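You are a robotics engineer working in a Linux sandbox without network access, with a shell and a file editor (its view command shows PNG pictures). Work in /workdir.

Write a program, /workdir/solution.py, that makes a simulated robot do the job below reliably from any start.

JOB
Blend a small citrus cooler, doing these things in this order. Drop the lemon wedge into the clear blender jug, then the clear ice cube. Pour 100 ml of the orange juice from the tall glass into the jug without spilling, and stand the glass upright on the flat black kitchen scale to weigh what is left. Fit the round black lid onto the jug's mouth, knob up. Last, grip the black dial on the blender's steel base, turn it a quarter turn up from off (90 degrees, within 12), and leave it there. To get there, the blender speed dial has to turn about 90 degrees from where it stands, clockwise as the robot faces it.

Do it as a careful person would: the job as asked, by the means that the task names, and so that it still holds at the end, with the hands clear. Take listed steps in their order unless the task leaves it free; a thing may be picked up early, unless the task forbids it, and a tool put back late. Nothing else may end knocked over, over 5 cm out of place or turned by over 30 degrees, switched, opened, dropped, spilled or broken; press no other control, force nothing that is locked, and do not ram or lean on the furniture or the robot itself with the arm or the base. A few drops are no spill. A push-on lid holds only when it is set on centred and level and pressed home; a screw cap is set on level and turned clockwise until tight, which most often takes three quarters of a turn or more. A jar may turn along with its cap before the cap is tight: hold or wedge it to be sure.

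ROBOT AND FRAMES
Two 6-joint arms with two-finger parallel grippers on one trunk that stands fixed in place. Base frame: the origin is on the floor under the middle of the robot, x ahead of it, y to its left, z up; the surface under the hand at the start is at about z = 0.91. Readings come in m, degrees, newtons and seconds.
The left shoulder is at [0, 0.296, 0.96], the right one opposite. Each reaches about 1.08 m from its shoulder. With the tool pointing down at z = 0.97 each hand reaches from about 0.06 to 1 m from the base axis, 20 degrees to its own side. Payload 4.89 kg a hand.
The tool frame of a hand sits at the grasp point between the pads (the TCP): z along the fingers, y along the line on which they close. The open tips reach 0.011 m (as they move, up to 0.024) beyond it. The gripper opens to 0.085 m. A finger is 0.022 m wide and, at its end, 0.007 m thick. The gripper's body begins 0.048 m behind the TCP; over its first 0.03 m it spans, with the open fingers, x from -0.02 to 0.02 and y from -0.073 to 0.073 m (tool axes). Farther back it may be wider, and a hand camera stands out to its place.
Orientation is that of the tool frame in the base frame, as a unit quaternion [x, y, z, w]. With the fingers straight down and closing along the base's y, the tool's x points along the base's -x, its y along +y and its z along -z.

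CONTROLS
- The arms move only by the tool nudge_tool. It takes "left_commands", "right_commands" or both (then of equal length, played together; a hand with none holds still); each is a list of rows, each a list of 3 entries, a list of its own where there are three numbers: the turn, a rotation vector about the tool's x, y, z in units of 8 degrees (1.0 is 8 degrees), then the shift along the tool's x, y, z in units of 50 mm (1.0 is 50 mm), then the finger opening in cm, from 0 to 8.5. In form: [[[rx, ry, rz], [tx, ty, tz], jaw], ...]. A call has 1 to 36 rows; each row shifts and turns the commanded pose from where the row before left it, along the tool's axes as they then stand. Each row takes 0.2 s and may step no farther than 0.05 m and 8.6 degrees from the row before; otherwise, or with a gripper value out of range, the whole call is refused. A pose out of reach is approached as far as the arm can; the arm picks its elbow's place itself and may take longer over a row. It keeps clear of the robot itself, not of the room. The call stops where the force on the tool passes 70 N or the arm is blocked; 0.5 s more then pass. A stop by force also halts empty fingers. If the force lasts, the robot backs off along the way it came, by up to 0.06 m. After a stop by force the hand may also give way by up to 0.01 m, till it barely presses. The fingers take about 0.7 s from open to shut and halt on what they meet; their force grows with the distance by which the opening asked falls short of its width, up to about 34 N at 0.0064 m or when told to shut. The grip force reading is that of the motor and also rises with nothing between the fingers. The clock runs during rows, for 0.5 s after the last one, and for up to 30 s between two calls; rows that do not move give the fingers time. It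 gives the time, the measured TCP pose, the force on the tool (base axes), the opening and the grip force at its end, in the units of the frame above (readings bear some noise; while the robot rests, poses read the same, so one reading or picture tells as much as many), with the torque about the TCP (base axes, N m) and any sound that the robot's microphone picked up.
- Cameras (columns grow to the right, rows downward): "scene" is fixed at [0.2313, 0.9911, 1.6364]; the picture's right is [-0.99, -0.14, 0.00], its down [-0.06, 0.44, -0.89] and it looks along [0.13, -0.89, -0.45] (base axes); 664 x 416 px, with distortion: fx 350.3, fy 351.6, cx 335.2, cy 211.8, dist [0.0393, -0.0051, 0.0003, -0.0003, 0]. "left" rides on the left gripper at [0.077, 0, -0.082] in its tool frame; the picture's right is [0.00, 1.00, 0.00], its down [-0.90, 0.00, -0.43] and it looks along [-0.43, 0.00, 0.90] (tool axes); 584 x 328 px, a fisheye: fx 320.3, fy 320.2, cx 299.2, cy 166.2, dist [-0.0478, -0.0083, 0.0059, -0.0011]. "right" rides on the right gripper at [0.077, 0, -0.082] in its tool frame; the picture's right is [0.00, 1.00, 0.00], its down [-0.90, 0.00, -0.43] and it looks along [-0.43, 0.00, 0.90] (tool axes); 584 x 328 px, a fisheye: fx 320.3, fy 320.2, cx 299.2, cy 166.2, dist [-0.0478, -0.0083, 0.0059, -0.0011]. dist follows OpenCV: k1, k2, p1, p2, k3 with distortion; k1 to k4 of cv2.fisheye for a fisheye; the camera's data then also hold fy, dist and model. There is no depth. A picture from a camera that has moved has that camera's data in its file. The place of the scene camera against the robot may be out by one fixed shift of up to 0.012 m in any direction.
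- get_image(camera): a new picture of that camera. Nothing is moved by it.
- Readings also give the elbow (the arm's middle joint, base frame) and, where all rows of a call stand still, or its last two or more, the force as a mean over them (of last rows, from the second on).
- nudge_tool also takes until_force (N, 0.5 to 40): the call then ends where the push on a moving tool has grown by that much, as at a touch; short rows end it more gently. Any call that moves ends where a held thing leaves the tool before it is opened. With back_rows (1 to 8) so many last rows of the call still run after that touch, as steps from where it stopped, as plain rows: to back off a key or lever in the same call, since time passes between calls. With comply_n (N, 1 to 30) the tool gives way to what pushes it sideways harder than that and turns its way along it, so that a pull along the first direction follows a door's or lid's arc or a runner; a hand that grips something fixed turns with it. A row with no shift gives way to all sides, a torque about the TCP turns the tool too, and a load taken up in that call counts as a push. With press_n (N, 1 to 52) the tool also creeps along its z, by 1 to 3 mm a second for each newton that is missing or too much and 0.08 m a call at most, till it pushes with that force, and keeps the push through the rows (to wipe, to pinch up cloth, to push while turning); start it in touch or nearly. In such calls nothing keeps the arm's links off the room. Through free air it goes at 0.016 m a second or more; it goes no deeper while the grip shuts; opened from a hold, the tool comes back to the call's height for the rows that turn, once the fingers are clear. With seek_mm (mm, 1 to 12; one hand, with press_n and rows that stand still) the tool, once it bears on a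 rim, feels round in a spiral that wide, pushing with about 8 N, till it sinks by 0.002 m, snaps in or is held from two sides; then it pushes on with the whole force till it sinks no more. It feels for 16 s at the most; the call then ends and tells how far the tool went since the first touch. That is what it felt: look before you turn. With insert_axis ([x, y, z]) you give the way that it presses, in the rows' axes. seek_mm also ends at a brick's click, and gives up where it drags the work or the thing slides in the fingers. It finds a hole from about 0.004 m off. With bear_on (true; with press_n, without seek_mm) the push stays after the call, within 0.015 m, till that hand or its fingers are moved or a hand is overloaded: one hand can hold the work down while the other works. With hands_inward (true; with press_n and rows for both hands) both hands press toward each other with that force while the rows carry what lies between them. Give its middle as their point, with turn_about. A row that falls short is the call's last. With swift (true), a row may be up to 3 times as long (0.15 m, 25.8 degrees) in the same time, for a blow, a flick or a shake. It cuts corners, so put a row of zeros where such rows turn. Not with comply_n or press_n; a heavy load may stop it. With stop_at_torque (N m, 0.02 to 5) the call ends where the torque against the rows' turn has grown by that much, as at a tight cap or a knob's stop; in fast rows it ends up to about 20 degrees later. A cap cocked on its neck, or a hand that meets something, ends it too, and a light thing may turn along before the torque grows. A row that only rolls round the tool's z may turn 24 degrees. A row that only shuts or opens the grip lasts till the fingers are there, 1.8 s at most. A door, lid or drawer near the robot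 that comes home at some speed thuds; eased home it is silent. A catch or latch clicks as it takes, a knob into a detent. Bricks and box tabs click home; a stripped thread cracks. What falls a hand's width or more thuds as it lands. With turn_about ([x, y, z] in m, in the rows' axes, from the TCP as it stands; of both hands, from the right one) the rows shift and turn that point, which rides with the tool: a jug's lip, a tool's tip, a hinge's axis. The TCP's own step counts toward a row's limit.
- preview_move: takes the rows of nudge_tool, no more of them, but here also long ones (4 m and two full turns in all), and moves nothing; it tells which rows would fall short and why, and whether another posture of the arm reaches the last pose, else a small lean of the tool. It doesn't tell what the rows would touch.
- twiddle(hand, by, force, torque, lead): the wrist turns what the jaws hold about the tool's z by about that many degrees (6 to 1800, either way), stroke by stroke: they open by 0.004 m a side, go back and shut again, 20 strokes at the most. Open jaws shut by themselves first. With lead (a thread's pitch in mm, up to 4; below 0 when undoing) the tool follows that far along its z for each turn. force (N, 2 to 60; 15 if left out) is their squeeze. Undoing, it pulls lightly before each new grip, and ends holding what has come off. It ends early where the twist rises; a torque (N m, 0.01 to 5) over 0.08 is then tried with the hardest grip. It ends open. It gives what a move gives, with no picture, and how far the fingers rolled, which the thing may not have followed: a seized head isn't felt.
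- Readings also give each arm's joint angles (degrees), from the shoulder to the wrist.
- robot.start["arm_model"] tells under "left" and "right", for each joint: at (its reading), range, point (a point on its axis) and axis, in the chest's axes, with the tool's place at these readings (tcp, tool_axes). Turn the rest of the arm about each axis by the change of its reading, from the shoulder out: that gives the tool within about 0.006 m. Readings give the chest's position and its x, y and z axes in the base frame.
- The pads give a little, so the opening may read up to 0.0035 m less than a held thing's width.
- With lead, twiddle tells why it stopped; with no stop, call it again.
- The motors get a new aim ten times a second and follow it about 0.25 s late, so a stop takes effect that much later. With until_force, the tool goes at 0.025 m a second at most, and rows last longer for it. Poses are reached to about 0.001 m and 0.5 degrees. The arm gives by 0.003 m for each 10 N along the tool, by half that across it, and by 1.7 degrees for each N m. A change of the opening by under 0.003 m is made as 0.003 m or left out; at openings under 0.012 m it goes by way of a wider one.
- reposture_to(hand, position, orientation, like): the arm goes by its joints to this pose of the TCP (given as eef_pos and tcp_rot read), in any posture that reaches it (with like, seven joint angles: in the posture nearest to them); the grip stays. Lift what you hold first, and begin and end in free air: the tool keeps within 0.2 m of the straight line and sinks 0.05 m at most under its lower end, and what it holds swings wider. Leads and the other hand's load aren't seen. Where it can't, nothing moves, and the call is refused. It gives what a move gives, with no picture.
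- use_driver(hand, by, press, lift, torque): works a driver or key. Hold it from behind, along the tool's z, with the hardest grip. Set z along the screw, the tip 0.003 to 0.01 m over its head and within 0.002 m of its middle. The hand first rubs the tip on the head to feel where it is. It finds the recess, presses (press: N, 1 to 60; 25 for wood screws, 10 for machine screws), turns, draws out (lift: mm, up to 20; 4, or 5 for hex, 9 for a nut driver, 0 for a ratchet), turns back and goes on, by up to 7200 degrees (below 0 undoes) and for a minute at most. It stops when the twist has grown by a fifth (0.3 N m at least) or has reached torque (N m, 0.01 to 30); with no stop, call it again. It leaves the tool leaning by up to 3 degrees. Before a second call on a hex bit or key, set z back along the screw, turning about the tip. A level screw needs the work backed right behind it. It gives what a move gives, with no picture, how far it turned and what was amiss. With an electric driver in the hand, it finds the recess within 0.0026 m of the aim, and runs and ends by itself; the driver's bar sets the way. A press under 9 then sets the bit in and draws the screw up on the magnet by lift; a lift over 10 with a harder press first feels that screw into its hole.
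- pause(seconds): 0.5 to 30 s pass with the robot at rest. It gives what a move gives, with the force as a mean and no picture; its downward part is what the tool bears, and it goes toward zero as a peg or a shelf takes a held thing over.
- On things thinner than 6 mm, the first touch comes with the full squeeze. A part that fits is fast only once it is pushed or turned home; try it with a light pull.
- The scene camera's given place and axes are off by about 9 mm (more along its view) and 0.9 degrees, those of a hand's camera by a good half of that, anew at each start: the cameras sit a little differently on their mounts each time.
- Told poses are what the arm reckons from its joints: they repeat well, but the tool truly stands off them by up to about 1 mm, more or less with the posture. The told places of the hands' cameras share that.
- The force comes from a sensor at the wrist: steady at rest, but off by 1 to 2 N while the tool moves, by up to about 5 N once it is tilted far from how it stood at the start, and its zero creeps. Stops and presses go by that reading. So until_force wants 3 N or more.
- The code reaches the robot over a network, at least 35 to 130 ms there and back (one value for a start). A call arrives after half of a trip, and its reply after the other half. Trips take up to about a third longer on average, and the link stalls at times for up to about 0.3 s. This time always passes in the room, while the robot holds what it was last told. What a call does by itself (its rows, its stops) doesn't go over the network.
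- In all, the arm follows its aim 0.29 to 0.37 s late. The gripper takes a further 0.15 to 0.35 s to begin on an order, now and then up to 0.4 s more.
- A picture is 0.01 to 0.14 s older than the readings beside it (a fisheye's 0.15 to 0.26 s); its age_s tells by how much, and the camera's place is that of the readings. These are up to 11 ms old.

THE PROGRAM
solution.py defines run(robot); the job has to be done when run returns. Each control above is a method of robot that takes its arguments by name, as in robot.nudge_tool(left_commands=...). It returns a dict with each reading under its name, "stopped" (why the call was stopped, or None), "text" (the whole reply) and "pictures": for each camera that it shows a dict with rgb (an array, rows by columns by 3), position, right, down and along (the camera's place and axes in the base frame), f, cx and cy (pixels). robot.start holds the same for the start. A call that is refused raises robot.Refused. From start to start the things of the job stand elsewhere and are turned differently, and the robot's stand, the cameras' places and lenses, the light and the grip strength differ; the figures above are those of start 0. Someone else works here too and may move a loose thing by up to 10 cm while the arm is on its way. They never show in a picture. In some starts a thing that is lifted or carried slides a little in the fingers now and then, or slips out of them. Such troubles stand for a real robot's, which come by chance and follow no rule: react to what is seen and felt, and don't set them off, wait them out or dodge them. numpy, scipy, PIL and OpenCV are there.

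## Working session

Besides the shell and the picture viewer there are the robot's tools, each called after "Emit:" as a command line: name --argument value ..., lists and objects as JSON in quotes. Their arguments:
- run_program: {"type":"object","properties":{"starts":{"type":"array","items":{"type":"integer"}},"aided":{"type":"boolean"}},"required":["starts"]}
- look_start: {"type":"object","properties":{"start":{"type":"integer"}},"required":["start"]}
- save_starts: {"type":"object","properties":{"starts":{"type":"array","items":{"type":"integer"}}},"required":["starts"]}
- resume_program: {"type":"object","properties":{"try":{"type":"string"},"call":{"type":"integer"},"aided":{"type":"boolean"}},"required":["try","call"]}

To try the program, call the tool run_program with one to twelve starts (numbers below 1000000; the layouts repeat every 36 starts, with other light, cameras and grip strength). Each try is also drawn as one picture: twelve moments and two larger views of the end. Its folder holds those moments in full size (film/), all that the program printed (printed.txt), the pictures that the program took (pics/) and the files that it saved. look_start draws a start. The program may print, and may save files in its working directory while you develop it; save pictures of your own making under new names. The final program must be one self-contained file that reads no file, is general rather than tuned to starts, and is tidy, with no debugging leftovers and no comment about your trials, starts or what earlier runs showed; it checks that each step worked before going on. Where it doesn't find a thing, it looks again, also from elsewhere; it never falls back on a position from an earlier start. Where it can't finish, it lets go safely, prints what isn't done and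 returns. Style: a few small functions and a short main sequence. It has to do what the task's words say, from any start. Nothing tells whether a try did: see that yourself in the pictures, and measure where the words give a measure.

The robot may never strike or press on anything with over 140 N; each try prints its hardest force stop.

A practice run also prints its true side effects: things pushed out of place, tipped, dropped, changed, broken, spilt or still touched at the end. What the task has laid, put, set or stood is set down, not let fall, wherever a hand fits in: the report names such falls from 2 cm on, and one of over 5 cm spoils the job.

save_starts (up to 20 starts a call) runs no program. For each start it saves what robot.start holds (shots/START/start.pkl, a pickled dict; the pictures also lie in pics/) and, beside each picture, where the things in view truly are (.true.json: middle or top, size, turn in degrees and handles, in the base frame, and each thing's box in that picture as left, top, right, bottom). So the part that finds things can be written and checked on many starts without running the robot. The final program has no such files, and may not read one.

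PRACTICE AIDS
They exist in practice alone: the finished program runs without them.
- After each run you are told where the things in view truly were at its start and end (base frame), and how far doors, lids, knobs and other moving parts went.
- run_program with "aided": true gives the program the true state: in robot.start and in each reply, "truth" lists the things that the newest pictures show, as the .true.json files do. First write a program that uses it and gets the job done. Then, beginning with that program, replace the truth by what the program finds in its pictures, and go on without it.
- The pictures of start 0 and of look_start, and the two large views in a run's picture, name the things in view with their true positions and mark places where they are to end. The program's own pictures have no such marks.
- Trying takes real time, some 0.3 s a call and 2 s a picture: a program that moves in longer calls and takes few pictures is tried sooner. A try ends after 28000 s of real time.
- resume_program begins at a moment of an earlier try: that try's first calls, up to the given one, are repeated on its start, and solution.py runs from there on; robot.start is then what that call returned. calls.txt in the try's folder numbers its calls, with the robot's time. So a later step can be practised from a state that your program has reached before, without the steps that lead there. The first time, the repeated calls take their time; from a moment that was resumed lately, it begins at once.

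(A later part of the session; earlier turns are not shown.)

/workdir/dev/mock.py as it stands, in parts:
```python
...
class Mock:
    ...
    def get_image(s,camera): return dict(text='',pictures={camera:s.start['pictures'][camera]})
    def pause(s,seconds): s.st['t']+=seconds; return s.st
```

```bash
cd /workdir; sed -n 860,1270p solution.py
```

```text
            before = self.places[name]
            view = self.close_look(arm, at(before, COUNTER + 0.015), heading, 0.21, name)
            if not self.sight(name, [view], 0.13):
                self.empty_views.append(view)
            elif apart(before, self.places[name]) < 0.02:
                return
        raise Trouble(f"the {name} is not where it seemed to be")

    def has_moved(self, view, name, by):
        """Tell whether the view shows the thing somewhere else; if so, note where."""
        before = self.places[name]
        if self.sight(name, [view], 0.13) and apart(before, self.places[name]) > by:
            return True
        self.places[name] = before
        return False

    def take_off_counter(self, name):
        self.places.pop(name, None)
        self.loose.remove(name)

    def put_down(self, arm):
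        """Set what the hand holds back down where it was taken, and draw the fingers away."""
        if arm.holding:
            place, blocks = arm.taken_at, self.blocks("lemon", "ice", "glass" if arm.flipped else "lid")
            arm.travel(raised(place, 0.05 + arm.slid), blocks, speed=0.1, spin=20)
            arm.feel(raised(place, -0.003), 4, speed=0.015)
        if arm.opening == 0:
            arm.release(min(max(arm.gap + 0.025, 0.044), OPEN))
            arm.follow(line(arm.pose, backed(arm.pose, 0.07), speed=0.1), until_force=10)


# ---------------------------------------------------------------- the job

JUICE_TO_POUR = 100.0
GRIP_HEIGHT = 0.07  # of the fingers over the glass's foot
CLINGING = 38.0  # ml that are still heaped behind the lip when a pour is ended
LEAST_POUR = 7.0  # ml that a second pour at the same tilt brings
DIAL_OVERRUN = 3.0  # degrees by which the dial outruns the hand in a whole quarter turn


def survey(kitchen):
    """Find the things, and bring both arms into their working posture on the way."""
    if kitchen.sight("blender", kitchen.views):
        for name in ("scale", "lid", "glass"):
            kitchen.sight(name, kitchen.views)
    for arm in sorted(kitchen.arms, key=lambda arm: arm.flipped):
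        if arm.flipped:
            fronts = [[Pose(np.array([0.32, y * arm.side, z]), arm.pose.R)] for z in (1.44, 1.32) for y in (0.12, 0.08)]
            arm.travel(roomiest(arm, fronts, kitchen.blocks())[0], kitchen.blocks())
            arm.change_posture(TO_HANGING_POSTURE)
        kitchen.go_home(arm)
    kitchen.views += [arm.look() for arm in kitchen.arms]
    for name in ["blender"] + kitchen.loose:
        kitchen.need(name)


def plan_pinch(kitchen, arms, name):
    """The roomiest way to take the lemon or the ice across its width: room, arm, pose and opening."""
    place, blocks, plans = kitchen.places[name], kitchen.blocks(name, "counter"), []
    options = grid((0, 359, 180 if name == "lemon" else 90), (-24, 24, 12), (-24, 36, 12), (-20, 20, 10))
    for arm, opening in product(arms, (0.056, 0.044)):
        poses = []
        for side, askew, lean, cant in options:
            axes = hanging_hand(place[2] + side + askew, lean, cant)
            lowest = max(np.abs(axes[2]) @ [0.011, gap / 2 + 0.007, tip_reach(gap)] for gap in (0.025, opening))
            poses.append(Pose(at(place[:2] - 0.012 * axes[:2, 2], COUNTER + 0.002 + lowest), axes))
        approach = [backed(pose, distance) for pose in poses for distance in (0, 0.03, 0.06, 0.09)]
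        room = arm.clearance(approach, blocks, opening).reshape(len(poses), -1).min(1)
        twist = np.abs((place[2] + options[:, 0] + options[:, 1] - arm.heading_to(place) + 180) % 360 - 180)
        awkward = options[:, 1:]**2 @ [1.5e-5, 4e-6, 6e-5] + 2e-5 * twist + 0.01 * apart(place, arm.shoulder)
        merit = np.minimum(room, 0.018) + 2 * np.minimum(room - 0.007, 0) - awkward + 0.25 * opening
        plans.append((merit.max(), room[merit.argmax()], arm, poses[merit.argmax()], opening))
    return max(plans, key=lambda plan: plan[0])[1:]


def pick_up(kitchen, name):
    """Take the lemon or the ice from the counter; gives the arm that holds it."""
    arm = plan_pinch(kitchen, kitchen.arms, name)[1]
    kitchen.inspect(arm, name)
    room, _, pinch, opening = plan_pinch(kitchen, [arm], name)
    if room < -0.003:
        raise Trouble(f"there is no room for the fingers round the {name}")
    arm.jaws(opening)
    arm.travel(backed(pinch, 0.09), kitchen.blocks())
    view = arm.look()
    if name == "lemon" and kitchen.has_moved(view, name, 0.015):
        raise Trouble(f"the {name} has been moved")
    for other in ("glass", "lid"):
        if kitchen.has_moved(view, other, 0.03) and arm.clearance([pinch], kitchen.blocks(name, "counter"))[0] < -0.003:
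            raise Trouble(f"the {other} has been moved into the way")
    arm.go(backed(pinch, 0.04), speed=0.1)
    if arm.feel(pinch, 5) and arm.distance(pinch) > 0.006:
        raise Trouble(f"the fingers met something beside the {name}")
    arm.grip(name, (0.01, 0.04), np.array([[0, 0, 0.012, 0.036]]))
    arm.go(backed(pinch, 0.09), speed=0.1)
    if not arm.holding:
        raise Trouble(f"the {name} slipped out of the fingers")
    return arm


def drop_in_jug(kitchen, name):
    """Let the lemon or the ice go over the jug's mouth, and see that it has not come down on the counter."""
    arm, jug = pick_up(kitchen, name), kitchen.blender
    blocks = kitchen.blocks(name)
    poses = [Pose(at(jug, JUG_TOP + 0.035), hanging_hand(arm.heading_to(jug), lean)) for lean in (15, 30, 45)]
    over = poses[(arm.clearance([raised(pose, 0.06) for pose in poses], blocks) > 0).argmax()]
    try:
        arm.travel(raised(over, 0.05), blocks)
        arm.go(over, speed=0.1)
    except Trouble:
        if arm.holding or apart(arm.pose.p, jug) > JUG_RADIUS:
            raise
    held = arm.holding
    arm.release(0.05)
    arm.go(raised(over, 0.05))
    del kitchen.places[name]
    kitchen.overlook()
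    if kitchen.sight(name, kitchen.views) if held else kitchen.find(name):
        raise Trouble(f"the {name} missed the jug")
    kitchen.take_off_counter(name)


def juice_in_glass(depth):
    """The ml of juice that stand this deep in the upright glass."""
    return 1e6 * np.pi * depth * (bore(0)**2 + bore(0) * bore(depth) + bore(depth)**2) / 3


def tilt_for(millilitres):
    """The tilt at which so much juice just reaches the glass's lip."""
    tilts, below_rim = np.arange(5, 90, 0.5), np.linspace(0, GLASS_DEPTH, 200)
    radius = bore(GLASS_DEPTH - below_rim)
    dry = np.clip((bore(GLASS_DEPTH) - below_rim / np.tan(np.radians(tilts))[:, None]) / radius, -1, 1)
    held = 1e6 * GLASS_DEPTH * np.mean(radius**2 * (np.arccos(dry) - dry * np.sqrt(1 - dry**2)), axis=1)
    return np.interp(-millilitres, -held, tilts)


def roomiest(arm, ways, blocks, gap=None):
    """Of several ways, each a list of poses, the first that has ample room, else the one with the most."""
    room = np.array([arm.clearance(way, blocks, gap).min() for way in ways])
    if room.max() < 0:
        raise NoWay(f"there is no room for the {arm.name} hand")
    return ways[(np.minimum(room, 0.025) - np.linspace(0, 0.004, len(ways))).argmax()]


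def level_approaches(place, headings):
    """For each heading, the poses by which a level hand comes up to this place."""
    return [[backed(Pose(place, level_hand(heading)), distance) for distance in (0.09, 0.06, 0.03, 0)]
            for heading in headings]


def take_glass(kitchen):
    """Come up to the glass with a level hand, looking on the way; grip it, measure its juice and lift it."""
    arm = kitchen.right
    if not arm.flipped:
        kitchen.overlook()
        arm.change_posture(TO_LEVEL_POSTURE)
    for _ in range(4):
        before = kitchen.places["glass"]
        ways = level_approaches(at(before, COUNTER + GRIP_HEIGHT), sorted(range(-35, 65, 5), key=abs))
        ways = [[raised(backed(way[0], farther), 0.05)] + way for farther in (0.03, -0.01) for way in ways]
        way = roomiest(arm, ways, kitchen.blocks("glass", "counter"))
        for stand, shift in zip(way, (0.015, 0.006)):
            arm.travel(stand, kitchen.blocks())
            if not kitchen.sight("glass", [arm.look()], 0.13):
                raise Trouble("the glass is not where it seemed to be")
            if apart(before, kitchen.places["glass"]) > shift:
                break
        else:
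            grasp = Pose(at(kitchen.places["glass"], COUNTER + GRIP_HEIGHT), way[0].R)
            arm.go(backed(grasp, 0.06), speed=0.1)
            if arm.feel(grasp, 4):
                raise Trouble("the fingers met something beside the glass")
            arm.grip("glass", (0.055, 0.068))
            depth, score = fit_depth(arm.look(), grasp.p - GRIP_HEIGHT * UP)
            if score > 0.4:
                kitchen.places["glass"][2] = depth
            return arm.go(raised(grasp, 0.06), speed=0.1, ease=True)
    raise Trouble("the glass does not stay in its place")


def check_glass(arm, depth, most_slide=0.022):
    """Look at the upright glass in the hand. Juice that shows lower than this depth means that the glass has slid."""
    arm.wait(1.5)  # for the juice to stop sloshing
    seeming, score = fit_depth(arm.look(), arm.pose.p - GRIP_HEIGHT * UP)
    if not arm.holding:
        raise Trouble("the glass slipped out of the fingers")
    seeming = seeming if score > 0.3 else 0.0
    arm.slid = max(depth - seeming, arm.slid)
    arm.load = np.array([[x - arm.slid, 0, 0, 0.037] for x in np.linspace(-GRIP_HEIGHT, 0.06, 8)])
    if arm.slid > most_slide:
        raise Trouble("the glass has slid down in the fingers")
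    return seeming


def pouring_pose(jug, heading, slid, tilt):
    """The hand's pose that holds the glass at this tilt, its lip over the middle of the jug."""
    axes, upright = level_hand(heading, roll=tilt), np.cos(np.radians(tilt))
    lip = at(jug, JUG_TOP + 0.028 + 0.145 * upright + 0.055 * upright**4)
    return Pose(lip - axes @ [GLASS_HEIGHT - GRIP_HEIGHT - slid, GLASS_RADIUS, 0], axes)


def tilt_and_return(arm, pose_at, first, last):
    """Tilt briskly to where the juice nears the lip, slowly on to the last tilt, wait, and come back."""
    back = last - np.cumsum([3, 6, 7, 7, 6])
    for tilts in (np.r_[np.linspace(0, first, 19)[1:], [first] * 3],
                  np.r_[np.linspace(first, last, 19)[1:], [last] * 10, back],
                  np.linspace(back[-1], 0, 15)[1:]):
        arm.move([pose_at(tilt) for tilt in tilts])


def pour(kitchen):
    """Tilt the glass to where the right amount is left in it; measure, and top up if too little has gone."""
    arm, jug = kitchen.right, kitchen.blender
    blocks, depth = kitchen.blocks("glass"), kitchen.places["glass"][2]
    if kitchen.juice_to_keep is None:
        kitchen.juice_to_keep = juice_in_glass(depth) - JUICE_TO_POUR
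    depths = np.linspace(0, GLASS_DEPTH, 50)
    depth_to_keep = np.interp(kitchen.juice_to_keep, juice_in_glass(depths), depths)
    last = tilt_for(kitchen.juice_to_keep - CLINGING)
    check_glass(arm, depth)
    for top_ups in range(4):
        if juice_in_glass(depth) < kitchen.juice_to_keep + LEAST_POUR + 1:
            return
        if top_ups > 2:
            raise Trouble("too little juice has gone into the jug")
        ways = [[pouring_pose(jug, heading, arm.slid, tilt) for tilt in range(0, 81, 10)]
                for heading in (45, 55, 35, 25, 15)]
        arm.travel(roomiest(arm, ways, blocks)[0], blocks, speed=0.12, spin=25)
        before = check_glass(arm, depth)
        pose_at = partial(pouring_pose, jug, heading_of(arm.pose.R[:, 2]), arm.slid)
        tilt_and_return(arm, pose_at, tilt_for(juice_in_glass(depth)) - 6, last)
        depth -= before - check_glass(arm, depth_to_keep, most_slide=np.inf)
        last += np.clip(tilt_for(kitchen.juice_to_keep + LEAST_POUR) - tilt_for(juice_in_glass(depth)), 0, 5)


def stand_on_scale(kitchen):
    """Look where the scale is now, lower the glass until the pan bears it, and let go."""
    arm, blocks = kitchen.right, kitchen.blocks("glass")
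    above = GRIP_HEIGHT + arm.slid + 0.045
    stands = [[Pose(kitchen.pan - distance * toward(heading) + above * UP, level_hand(heading + 40, 7))]
              for distance in (0.28, 0.24) for heading in (-40, -30, -50)]
    with suppress(NoWay):
        arm.travel(roomiest(arm, stands, blocks)[0], blocks, speed=0.12, spin=25)
        kitchen.has_moved(arm.look(), "scale", 0.015)
    pan = kitchen.pan + GRIP_HEIGHT * UP
    ways = level_approaches(pan, (-25, -15, -35, -5, -45, 5, 15))
    way = roomiest(arm, ways, kitchen.blocks("glass", "scale", "counter"), OPEN)
    arm.travel(raised(way[-1], arm.slid + 0.05), kitchen.blocks("glass"), speed=0.12, spin=25)
    if not arm.feel(raised(way[-1], -0.012), 4, speed=0.012) or not arm.holding:
        raise Trouble("the glass did not come to stand on the scale")
    arm.release(OPEN)
    kitchen.take_off_counter("glass")
    kitchen.loose.remove("scale")
    kitchen.places["weighed glass"] = pan
    arm.go(backed(arm.pose, 0.09), speed=0.08)
    with suppress(NoWay):
        arm.travel(raised(backed(arm.pose, 0.07), 0.03), kitchen.blocks())


def check_scale(kitchen):
    row, score = fit_juice([kitchen.right.look()], around(kitchen.pan, 0.016, 0.004), PAN_TOP)
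    if score < 0.25 or apart(row, kitchen.pan) > 0.03:
        raise Trouble("the glass does not show upright on the scale")
    print(f"About {kitchen.juice_to_keep + JUICE_TO_POUR - juice_in_glass(row[2]):.0f} ml have left the glass.")


def pour_and_weigh(kitchen):
    take_glass(kitchen)
    pour(kitchen)
    stand_on_scale(kitchen)


def take_lid(kitchen):
    """Grip the lid by its knob and lift it."""
    arm = kitchen.left
    kitchen.inspect(arm, "lid")
    headings = arm.heading_to(kitchen.blender) + np.array([0, 15, -15, 30, -30, 45, -45, -60])
    ways = [[backed(Pose(at(kitchen.places["lid"], LID_TOP + 0.0215), hanging_hand(heading, 15)), distance)
             for distance in (0.12, 0.08, 0.05, 0)] for heading in headings]
    way = roomiest(arm, ways, kitchen.blocks("lid", "counter"), 0.075)
    arm.jaws(0.075)
    arm.travel(way[2], kitchen.blocks())
    place, score = fit_lid([arm.look()], around(kitchen.places["lid"], 0.012, 0.006))
    if score < 0.5 or apart(place, kitchen.places["lid"]) > 0.004:
        raise Trouble("the lid has been moved")
    if arm.feel(way[3], 5) and arm.distance(way[3]) > 0.005:
        raise Trouble("the fingers met something beside the lid's knob")
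    rim = at(kitchen.places["lid"], COUNTER + 0.018) + 0.055 * toward(np.arange(0, 360, 30))
    arm.grip("lid's knob", (0.045, 0.057), np.c_[(rim - arm.pose.p) @ arm.pose.R, np.full(len(rim), 0.022)])
    arm.go(raised(arm.pose, 0.08), speed=0.1)


def lid_in_hand(arm, expected):
    """Where the middle of the lid's underside is in the tool's axes, from a picture and about where it is."""
    place, score = fit_lid([arm.look()], expected + grid(*[(-0.008, 0.008, 0.002)] * 3))
    if not arm.holding:
        raise Trouble("the lid slipped out of the fingers")
    return arm.pose.R.T @ (at(place if score > 0.5 else expected, expected[2]) - arm.pose.p)


def lid_is_home(arm, seat, mouth):
    """Tell by the hand's height or else, as the lid may have slid in the fingers, by a picture."""
    if arm.holding and arm.pose.p[2] < seat.p[2] + 0.003:
        return True
    place, score = fit_lid([arm.look()], mouth + grid(*[(-0.012, 0.012, 0.002)] * 2, (-0.002, 0.016, 0.002)))
    return score > 0.4 and place[2] < mouth[2] + 0.004


def press_lid_home(arm, seat, mouth):
    """Lower the lid into the jug's mouth, feel round if it bears on the rim, and press it down."""
    down = (seat.R.T @ -UP).tolist()
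    if not arm.feel(raised(seat, -0.01), 8, speed=0.015):
        raise Trouble("the lid did not meet the jug")
    if not arm.holding:  # it has slipped the last bit of the way: the shut fingers press on its knob
        arm.feel(raised(seat, -0.01), 8, speed=0.015)
    elif not lid_is_home(arm, seat, mouth):
        arm.follow([arm.pose] * 3, press_n=15, seek_mm=6, insert_axis=down)
    arm.follow([arm.pose] * 8, press_n=25, insert_axis=down)
    if not lid_is_home(arm, seat, mouth):
        arm.go(raised(seat, 0.045), speed=0.05)
        raise Trouble("the lid does not go home")


def fit_lid_on_jug(kitchen):
    arm = kitchen.left
    kitchen.overlook()
    kitchen.sight("blender", [kitchen.close_look(arm, kitchen.dial, -10, 0.22, "blender")], 0.012)
    take_lid(kitchen)
    underside = lid_in_hand(arm, at(kitchen.places["lid"], COUNTER) + arm.pose.p - arm.taken_at.p)
    turn = arm.heading_to(kitchen.blender) - heading_of(arm.pose.R[:, 2])
    axes = Rotation.from_euler("z", turn, degrees=True).as_matrix() @ arm.taken_at.R
    mouth = at(kitchen.blender, JUG_TOP - LID_PLUG)
    seat = Pose(mouth - axes @ underside, axes)
    arm.travel(raised(seat, 0.045), kitchen.blocks("lid"), speed=0.15)
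    press_lid_home(arm, seat, mouth)
    arm.release(0.075)
    kitchen.take_off_counter("lid")
    kitchen.places["fitted lid"] = kitchen.blender
    arm.go(backed(arm.pose, 0.06), speed=0.1)


def turn_dial(kitchen):
    """Turn the dial until its stripe points a quarter turn clockwise from off."""
    arm = kitchen.right
    kitchen.go_home(kitchen.left)
    axes = level_hand(0, DIAL_SLOPE)
    turned = 0.0
    for _ in range(4):
        arm.travel(backed(Pose(kitchen.dial, axes), 0.1), kitchen.blocks())
        view = arm.look()
        kitchen.sight("blender", [view], 0.012)
        pointer, score = fit_pointer(view, kitchen.dial)
        turned = pointer if score > 0.4 else turned
        if abs(turned - 90) < 6:
            return
        plate = backed(Pose(kitchen.dial, axes), 0.017)
        arm.jaws(0.046)
        arm.go(backed(plate, 0.03), speed=0.1)
        if not arm.feel(backed(plate, -0.008), 4, speed=0.015) or arm.distance(plate) > 0.009:
            raise Trouble("the fingers did not find the dial's plate")
        arm.go(backed(arm.pose, 0.005), speed=0.03)
        arm.grip("dial", (0.028, 0.038))
        arm.taken_at = None
        roll = 90 - (turned if abs(turned) > 6 else DIAL_OVERRUN)
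        arm.follow(line(arm.pose, Pose(arm.pose.p, level_hand(0, DIAL_SLOPE, roll)), spin=25))
        turned = 90.0
        arm.release(0.05)
        arm.go(Pose(backed(arm.pose, 0.01).p, axes))
        arm.go(backed(plate, 0.08), speed=0.1)
        arm.jaws(OPEN)
    raise Trouble("the dial does not stay at a quarter turn")


def persist(kitchen, step, thing, refused):
    """Do a step; after trouble put down what is held, look round anew and try again."""
    for attempt in range(5):
        try:
            if attempt:
                kitchen.overlook()
                if thing in kitchen.loose:
                    kitchen.need(thing)
                elif thing:
                    return True
            step(kitchen)
            return True
        except (Trouble, refused) as trouble:
            print(f"Trouble: {trouble}.")
            for arm in kitchen.arms:
                with suppress(Trouble, refused):
                    kitchen.put_down(arm)
    return False


def run(robot):
    kitchen = Kitchen(robot)
    steps = [("find the things", survey, None),
             ("drop the lemon wedge into the jug", partial(drop_in_jug, name="lemon"), "lemon"),
             ("drop the ice cube into the jug", partial(drop_in_jug, name="ice"), "ice"),
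             ("pour the juice and stand the glass on the scale", pour_and_weigh, "glass"),
             ("see that the glass stands on the scale", check_scale, None),
             ("fit the lid", fit_lid_on_jug, "lid"),
             ("turn the dial", turn_dial, None)]
    while steps and persist(kitchen, *steps[0][1:], robot.Refused):
        steps.pop(0)
    for arm in kitchen.arms:
        with suppress(Trouble, robot.Refused):
            kitchen.go_home(arm)
    print("Not done: " + "; ".join(what for what, *_ in steps) + "." if steps else "The job is done.")
```

```bash
cd /workdir; cat > solution.py <<'EOF'
def run(robot):
    robot.pause(seconds=0.5)
    for cam in ("scene", "left", "right"):
        r = robot.get_image(camera=cam)
        truth = r.get("truth")
        items = truth if isinstance(truth, list) else truth.get("things", truth) if isinstance(truth, dict) else []
        for t in items:
            s = str(t)
            if "ice" in s.replace("juice", "") or "lemon" in s or "jug" in s:
                print(cam, s[:200])
EOF
```

```text
(no output)
```

Emit:
resume_program --try "044_start523" --call 91 --aided true

```text
start 523: the program ran to its end; ended at 99 s after 4 calls; force stops 0; side effects: none; picture: runs/045_start523/film.png
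truly, at the start (base frame, m): lemon wedge middle [0.436, 0.033, 0.918]; blender jug middle [0.6, 0.045, 1.163], turned -90.0 degrees; ice cube middle [0.624, 0.183, 0.922], turned -174.0 degrees; tall glass middle [0.569, -0.106, 0.985], turned -99.0 degrees; kitchen scale pan top [0.596, -0.25, 0.928], turned -90.0 degrees; blender lid middle [0.485, 0.327, 0.929], turned 7.0 degrees; blender speed dial middle [0.507, 0.07, 0.995], turned to 0.0 degrees (shut 0.0, open 120.0)
truly, at the end (base frame, m): lemon wedge middle [0.58, 0.047, 1.101]; blender jug middle [0.6, 0.045, 1.163], turned -90.0 degrees; ice cube middle [0.626, 0.049, 1.098], turned -129.0 degrees; tall glass middle [0.569, -0.106, 0.985], turned -99.0 degrees; kitchen scale pan top [0.596, -0.25, 0.928], turned -90.0 degrees; blender lid middle [0.485, 0.327, 0.929], turned 7.0 degrees; blender speed dial middle [0.507, 0.07, 0.995], turned to 0.0 degrees (shut 0.0, open 120.0)
truly, parts that move: blender speed dial turns from 0 (shut) to 120 (open) degrees: 0 at the start, 0 to 0 on the way, 0 at the end; kettle switch turns from 0 (shut) to 14 (open) degrees: 0 at the start, 0 to 0 on the way, 0 at the end; kitchen scale tare button slides from 0 (shut) to 2 (open) mm: -0 at the start, -0 to -0 on the way, -0 at the end; kettle lid turns from 0 (shut) to 82 (open) degrees: -0 at the start, -0 to -0 on the way, -0 at the end; top sink unit drawer slides from 0 (shut) to 475 (open) mm: 0 at the start, 0 to 0 on the way, 0 at the end; second sink unit drawer slides from 0 (shut) to 475 (open) mm: 0 at the start, 0 to 0 on the way, 0 at the end
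scene {'name': 'lemon wedge', 'centre': [0.58, 0.047, 1.101], 'corners': [[0.607, 0.033, 1.11], [0.563, 0.075, 1.097], [0.552, 0.071, 1.099], [0.595, 0.019, 1.108]], 'top_z': 1.122}
scene {'name': 'blender jug', 'centre': [0.6, 0.045, 1.163], 'size': [0.19, 0.136, 0.205], 'yaw': -90.0, 'tilt': 0, 'foot_top_z': [1.06, 1.265], 'handles': [[0.6, -0.038, 1.187]]}
scene {'name': 'ice cube', 'centre': [0.626, 0.049, 1.098], 'size': [0.025, 0.025, 0.025], 'yaw': -129.0, 'tilt': 20, 'foot_top_z': [1.082, 1.115]}
left {'name': 'lemon wedge', 'centre': [0.58, 0.047, 1.101], 'corners': [[0.607, 0.033, 1.11], [0.563, 0.075, 1.097], [0.552, 0.071, 1.099], [0.595, 0.019, 1.108]], 'top_z': 1.122}
left {'name': 'blender jug', 'centre': [0.6, 0.045, 1.163], 'size': [0.19, 0.136, 0.205], 'yaw': -90.0, 'tilt': 0, 'foot_top_z': [1.06, 1.265], 'handles': [[0.6, -0.038, 1.187]]}
left {'name': 'ice cube', 'centre': [0.626, 0.049, 1.098], 'size': [0.025, 0.025, 0.025], 'yaw': -129.0, 'tilt': 20, 'foot_top_z': [1.082, 1.115]}
right {'name': 'lemon wedge', 'centre': [0.58, 0.047, 1.101], 'corners': [[0.607, 0.033, 1.11], [0.563, 0.075, 1.097], [0.552, 0.071, 1.099], [0.595, 0.019, 1.108]], 'top_z': 1.122}
right {'name': 'blender jug', 'centre': [0.6, 0.045, 1.163], 'size': [0.19, 0.136, 0.205], 'yaw': -90.0, 'tilt': 0, 'foot_top_z': [1.06, 1.265], 'handles': [[0.6, -0.038, 1.187]]}
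right {'name': 'ice cube', 'centre': [0.626, 0.049, 1.098], 'size': [0.025, 0.025, 0.025], 'yaw': -129.0, 'tilt': 20, 'foot_top_z': [1.082, 1.115]}
```

Emit:
resume_program --try "044_start524" --call 96 --aided true

```text
start 524: the program ran to its end; ended at 107 s after 4 calls; force stops 0; side effects: none; picture: runs/046_start524/film.png
truly, at the start (base frame, m): lemon wedge middle [0.456, -0.002, 0.918]; blender jug middle [0.6, 0.095, 1.163], turned -90.0 degrees; ice cube middle [0.439, 0.364, 0.922], turned 79.0 degrees; tall glass middle [0.54, -0.05, 0.985], turned -90.0 degrees; kitchen scale pan top [0.596, -0.2, 0.928], turned -90.0 degrees; blender lid middle [0.48, 0.25, 0.929], turned -90.0 degrees; blender speed dial middle [0.507, 0.12, 0.995], turned to 0.0 degrees (shut 0.0, open 120.0); kitchen scale tare button middle [0.492, -0.255, 0.929], slid to -0.0 (shut 0.0, open 0.002); kitchen scale middle [0.578, -0.2, 0.919], turned -90.0 degrees
truly, at the end (base frame, m): lemon wedge middle [0.581, 0.098, 1.106]; blender jug middle [0.6, 0.095, 1.163], turned -90.0 degrees; ice cube middle [0.635, 0.121, 1.099], turned -85.0 degrees; tall glass middle [0.54, -0.05, 0.985], turned -90.0 degrees; kitchen scale pan top [0.596, -0.2, 0.928], turned -90.0 degrees; blender lid middle [0.48, 0.25, 0.929], turned -90.0 degrees; blender speed dial middle [0.507, 0.12, 0.995], turned to 0.0 degrees (shut 0.0, open 120.0)
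truly, parts that move: blender speed dial turns from 0 (shut) to 120 (open) degrees: 0 at the start, 0 to 0 on the way, 0 at the end; kitchen scale tare button slides from 0 (shut) to 2 (open) mm: -0 at the start, -0 to -0 on the way, -0 at the end; kettle switch turns from 0 (shut) to 14 (open) degrees: 0 at the start, 0 to 0 on the way, 0 at the end; top sink unit drawer slides from 0 (shut) to 475 (open) mm: 0 at the start, 0 to 0 on the way, 0 at the end; kettle lid turns from 0 (shut) to 82 (open) degrees: -0 at the start, -0 to -0 on the way, -0 at the end; second sink unit drawer slides from 0 (shut) to 475 (open) mm: 0 at the start, 0 to 0 on the way, 0 at the end
scene {'name': 'lemon wedge', 'centre': [0.581, 0.098, 1.106], 'corners': [[0.599, 0.078, 1.113], [0.569, 0.125, 1.102], [0.553, 0.12, 1.095], [0.589, 0.065, 1.121]], 'top_z': 1.126}
scene {'name': 'blender jug', 'centre': [0.6, 0.095, 1.163], 'size': [0.19, 0.136, 0.205], 'yaw': -90.0, 'tilt': 0, 'foot_top_z': [1.06, 1.265], 'handles': [[0.6, 0.012, 1.187]]}
scene {'name': 'ice cube', 'centre': [0.635, 0.121, 1.099], 'size': [0.025, 0.025, 0.025], 'yaw': -85.0, 'tilt': 20, 'foot_top_z': [1.083, 1.116]}
left {'name': 'lemon wedge', 'centre': [0.581, 0.098, 1.106], 'corners': [[0.599, 0.078, 1.113], [0.569, 0.125, 1.102], [0.553, 0.12, 1.095], [0.589, 0.065, 1.121]], 'top_z': 1.126}
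left {'name': 'blender jug', 'centre': [0.6, 0.095, 1.163], 'size': [0.19, 0.136, 0.205], 'yaw': -90.0, 'tilt': 0, 'foot_top_z': [1.06, 1.265], 'handles': [[0.6, 0.012, 1.187]]}
left {'name': 'ice cube', 'centre': [0.635, 0.121, 1.099], 'size': [0.025, 0.025, 0.025], 'yaw': -85.0, 'tilt': 20, 'foot_top_z': [1.083, 1.116]}
right {'name': 'lemon wedge', 'centre': [0.581, 0.098, 1.106], 'corners': [[0.599, 0.078, 1.113], [0.569, 0.125, 1.102], [0.553, 0.12, 1.095], [0.589, 0.065, 1.121]], 'top_z': 1.126}
right {'name': 'blender jug', 'centre': [0.6, 0.095, 1.163], 'size': [0.19, 0.136, 0.205], 'yaw': -90.0, 'tilt': 0, 'foot_top_z': [1.06, 1.265], 'handles': [[0.6, 0.012, 1.187]]}
right {'name': 'ice cube', 'centre': [0.635, 0.121, 1.099], 'size': [0.025, 0.025, 0.025], 'yaw': -85.0, 'tilt': 20, 'foot_top_z': [1.083, 1.116]}
```

Emit:
resume_program --try "044_start527" --call 84 --aided true

```text
start 527: the program ran to its end; ended at 99 s after 4 calls; force stops 0; side effects: none; picture: runs/047_start527/film.png
truly, at the start (base frame, m): lemon wedge middle [0.488, -0.008, 0.918]; blender jug middle [0.65, 0.045, 1.163], turned -90.0 degrees; ice cube middle [0.504, -0.08, 0.922], turned 41.0 degrees; tall glass middle [0.608, -0.107, 0.985], turned 70.0 degrees; kitchen scale pan top [0.646, -0.25, 0.928], turned -90.0 degrees; blender lid middle [0.516, 0.273, 0.929], turned 59.0 degrees; blender speed dial middle [0.557, 0.07, 0.995], turned to 0.0 degrees (shut 0.0, open 120.0)
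truly, at the end (base frame, m): lemon wedge middle [0.624, 0.054, 1.099]; blender jug middle [0.65, 0.045, 1.163], turned -90.0 degrees; ice cube middle [0.661, 0.038, 1.099], turned -158.0 degrees; tall glass middle [0.608, -0.107, 0.985], turned 70.0 degrees; kitchen scale pan top [0.646, -0.25, 0.928], turned -90.0 degrees; blender lid middle [0.516, 0.273, 0.929], turned 59.0 degrees; blender speed dial middle [0.557, 0.07, 0.995], turned to 0.0 degrees (shut 0.0, open 120.0)
truly, parts that move: blender speed dial turns from 0 (shut) to 120 (open) degrees: 0 at the start, 0 to 0 on the way, 0 at the end; bottle cooler door turns from 0 (shut) to 112 (open) degrees: 0 at the start, 0 to 0 on the way, 0 at the end
scene {'name': 'lemon wedge', 'centre': [0.624, 0.054, 1.099], 'corners': [[0.642, 0.031, 1.112], [0.62, 0.085, 1.094], [0.605, 0.086, 1.099], [0.629, 0.022, 1.108]], 'top_z': 1.12}
scene {'name': 'blender jug', 'centre': [0.65, 0.045, 1.163], 'size': [0.19, 0.136, 0.205], 'yaw': -90.0, 'tilt': 0, 'foot_top_z': [1.06, 1.265], 'handles': [[0.65, -0.038, 1.187]]}
scene {'name': 'ice cube', 'centre': [0.661, 0.038, 1.099], 'size': [0.025, 0.025, 0.025], 'yaw': -158.0, 'tilt': 160, 'foot_top_z': [1.082, 1.115]}
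left {'name': 'lemon wedge', 'centre': [0.624, 0.054, 1.099], 'corners': [[0.642, 0.031, 1.112], [0.62, 0.085, 1.094], [0.605, 0.086, 1.099], [0.629, 0.022, 1.108]], 'top_z': 1.12}
left {'name': 'blender jug', 'centre': [0.65, 0.045, 1.163], 'size': [0.19, 0.136, 0.205], 'yaw': -90.0, 'tilt': 0, 'foot_top_z': [1.06, 1.265], 'handles': [[0.65, -0.038, 1.187]]}
left {'name': 'ice cube', 'centre': [0.661, 0.038, 1.099], 'size': [0.025, 0.025, 0.025], 'yaw': -158.0, 'tilt': 160, 'foot_top_z': [1.082, 1.115]}
right {'name': 'lemon wedge', 'centre': [0.624, 0.054, 1.099], 'corners': [[0.642, 0.031, 1.112], [0.62, 0.085, 1.094], [0.605, 0.086, 1.099], [0.629, 0.022, 1.108]], 'top_z': 1.12}
right {'name': 'blender jug', 'centre': [0.65, 0.045, 1.163], 'size': [0.19, 0.136, 0.205], 'yaw': -90.0, 'tilt': 0, 'foot_top_z': [1.06, 1.265], 'handles': [[0.65, -0.038, 1.187]]}
right {'name': 'ice cube', 'centre': [0.661, 0.038, 1.099], 'size': [0.025, 0.025, 0.025], 'yaw': -158.0, 'tilt': 160, 'foot_top_z': [1.082, 1.115]}
```

Emit:
resume_program --try "044_start529" --call 92 --aided true

```text
start 529: the program ran to its end; ended at 102 s after 4 calls; force stops 0; side effects: none; picture: runs/048_start529/film.png
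truly, at the start (base frame, m): lemon wedge middle [0.383, -0.003, 0.918]; blender jug middle [0.6, 0.045, 1.163], turned -90.0 degrees; ice cube middle [0.374, 0.118, 0.922], turned 126.0 degrees; tall glass middle [0.556, -0.108, 0.985], turned 127.0 degrees; kitchen scale pan top [0.596, -0.25, 0.928], turned -90.0 degrees; blender lid middle [0.504, 0.334, 0.929], turned -91.0 degrees; blender speed dial middle [0.507, 0.07, 0.995], turned to 0.0 degrees (shut 0.0, open 120.0)
truly, at the end (base frame, m): lemon wedge middle [0.606, 0.1, 1.101]; blender jug middle [0.6, 0.045, 1.163], turned -90.0 degrees; ice cube middle [0.626, 0.052, 1.099], turned -49.0 degrees; tall glass middle [0.556, -0.108, 0.985], turned 127.0 degrees; kitchen scale pan top [0.596, -0.25, 0.928], turned -90.0 degrees; blender lid middle [0.504, 0.334, 0.929], turned -91.0 degrees; blender speed dial middle [0.507, 0.07, 0.995], turned to 0.0 degrees (shut 0.0, open 120.0)
truly, parts that move: blender speed dial turns from 0 (shut) to 120 (open) degrees: 0 at the start, 0 to 0 on the way, 0 at the end; kettle switch turns from 0 (shut) to 14 (open) degrees: 0 at the start, 0 to 0 on the way, 0 at the end; kitchen scale tare button slides from 0 (shut) to 2 (open) mm: -0 at the start, -0 to -0 on the way, -0 at the end; top sink unit drawer slides from 0 (shut) to 475 (open) mm: 0 at the start, 0 to 0 on the way, 0 at the end
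scene {'name': 'lemon wedge', 'centre': [0.606, 0.1, 1.101], 'corners': [[0.642, 0.097, 1.108], [0.572, 0.112, 1.111], [0.573, 0.1, 1.108], [0.636, 0.087, 1.105]], 'top_z': 1.116}
scene {'name': 'blender jug', 'centre': [0.6, 0.045, 1.163], 'size': [0.19, 0.136, 0.205], 'yaw': -90.0, 'tilt': 0, 'foot_top_z': [1.06, 1.265], 'handles': [[0.6, -0.038, 1.187]]}
scene {'name': 'ice cube', 'centre': [0.626, 0.052, 1.099], 'size': [0.025, 0.025, 0.025], 'yaw': -49.0, 'tilt': 103, 'foot_top_z': [1.082, 1.116]}
left {'name': 'lemon wedge', 'centre': [0.606, 0.1, 1.101], 'corners': [[0.642, 0.097, 1.108], [0.572, 0.112, 1.111], [0.573, 0.1, 1.108], [0.636, 0.087, 1.105]], 'top_z': 1.116}
left {'name': 'blender jug', 'centre': [0.6, 0.045, 1.163], 'size': [0.19, 0.136, 0.205], 'yaw': -90.0, 'tilt': 0, 'foot_top_z': [1.06, 1.265], 'handles': [[0.6, -0.038, 1.187]]}
left {'name': 'ice cube', 'centre': [0.626, 0.052, 1.099], 'size': [0.025, 0.025, 0.025], 'yaw': -49.0, 'tilt': 103, 'foot_top_z': [1.082, 1.116]}
right {'name': 'lemon wedge', 'centre': [0.606, 0.1, 1.101], 'corners': [[0.642, 0.097, 1.108], [0.572, 0.112, 1.111], [0.573, 0.1, 1.108], [0.636, 0.087, 1.105]], 'top_z': 1.116}
right {'name': 'blender jug', 'centre': [0.6, 0.045, 1.163], 'size': [0.19, 0.136, 0.205], 'yaw': -90.0, 'tilt': 0, 'foot_top_z': [1.06, 1.265], 'handles': [[0.6, -0.038, 1.187]]}
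right {'name': 'ice cube', 'centre': [0.626, 0.052, 1.099], 'size': [0.025, 0.025, 0.025], 'yaw': -49.0, 'tilt': 103, 'foot_top_z': [1.082, 1.116]}
```

Emit:
resume_program --try "044_start532" --call 84 --aided true

```text
start 532: the program ran to its end; ended at 94 s after 4 calls; force stops 0; side effects: none; picture: runs/049_start532/film.png
truly, at the start (base frame, m): lemon wedge middle [0.392, -0.209, 0.918]; blender jug middle [0.6, 0.045, 1.163], turned -90.0 degrees; ice cube middle [0.394, -0.086, 0.922], turned 142.0 degrees; tall glass middle [0.54, -0.1, 0.985], turned -90.0 degrees; kitchen scale pan top [0.596, -0.25, 0.928], turned -90.0 degrees; blender lid middle [0.44, 0.422, 0.929], turned -168.0 degrees; blender speed dial middle [0.507, 0.07, 0.995], turned to 0.0 degrees (shut 0.0, open 120.0); kitchen scale tare button middle [0.492, -0.305, 0.929], slid to -0.0 (shut 0.0, open 0.002); kitchen scale middle [0.578, -0.25, 0.919], turned -90.0 degrees
truly, at the end (base frame, m): lemon wedge middle [0.592, 0.1, 1.096]; blender jug middle [0.6, 0.045, 1.163], turned -90.0 degrees; ice cube middle [0.62, 0.043, 1.098], turned 130.0 degrees; tall glass middle [0.54, -0.1, 0.985], turned -90.0 degrees; kitchen scale pan top [0.596, -0.25, 0.928], turned -90.0 degrees; blender lid middle [0.44, 0.422, 0.929], turned -168.0 degrees; blender speed dial middle [0.507, 0.07, 0.995], turned to 0.0 degrees (shut 0.0, open 120.0)
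truly, parts that move: blender speed dial turns from 0 (shut) to 120 (open) degrees: 0 at the start, 0 to 0 on the way, 0 at the end; kitchen scale tare button slides from 0 (shut) to 2 (open) mm: -0 at the start, -0 to -0 on the way, -0 at the end; bottle cooler door turns from 0 (shut) to 112 (open) degrees: 0 at the start, 0 to 0 on the way, 0 at the end
scene {'name': 'lemon wedge', 'centre': [0.592, 0.1, 1.096], 'corners': [[0.63, 0.098, 1.093], [0.621, 0.11, 1.093], [0.562, 0.093, 1.093], [0.562, 0.079, 1.093]], 'top_z': 1.112}
scene {'name': 'blender jug', 'centre': [0.6, 0.045, 1.163], 'size': [0.19, 0.136, 0.205], 'yaw': -90.0, 'tilt': 0, 'foot_top_z': [1.06, 1.265], 'handles': [[0.6, -0.038, 1.187]]}
scene {'name': 'ice cube', 'centre': [0.62, 0.043, 1.098], 'size': [0.025, 0.025, 0.025], 'yaw': 130.0, 'tilt': 91, 'foot_top_z': [1.082, 1.114]}
left {'name': 'lemon wedge', 'centre': [0.592, 0.1, 1.096], 'corners': [[0.63, 0.098, 1.093], [0.621, 0.11, 1.093], [0.562, 0.093, 1.093], [0.562, 0.079, 1.093]], 'top_z': 1.112}
left {'name': 'blender jug', 'centre': [0.6, 0.045, 1.163], 'size': [0.19, 0.136, 0.205], 'yaw': -90.0, 'tilt': 0, 'foot_top_z': [1.06, 1.265], 'handles': [[0.6, -0.038, 1.187]]}
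left {'name': 'ice cube', 'centre': [0.62, 0.043, 1.098], 'size': [0.025, 0.025, 0.025], 'yaw': 130.0, 'tilt': 91, 'foot_top_z': [1.082, 1.114]}
right {'name': 'lemon wedge', 'centre': [0.592, 0.1, 1.096], 'corners': [[0.63, 0.098, 1.093], [0.621, 0.11, 1.093], [0.562, 0.093, 1.093], [0.562, 0.079, 1.093]], 'top_z': 1.112}
right {'name': 'blender jug', 'centre': [0.6, 0.045, 1.163], 'size': [0.19, 0.136, 0.205], 'yaw': -90.0, 'tilt': 0, 'foot_top_z': [1.06, 1.265], 'handles': [[0.6, -0.038, 1.187]]}
right {'name': 'ice cube', 'centre': [0.62, 0.043, 1.098], 'size': [0.025, 0.025, 0.025], 'yaw': 130.0, 'tilt': 91, 'foot_top_z': [1.082, 1.114]}
```

```bash
cd /workdir; cp dev/final_a.py solution.py; cmp solution.py dev/final_a.py && echo restored
```

```text
restored
```

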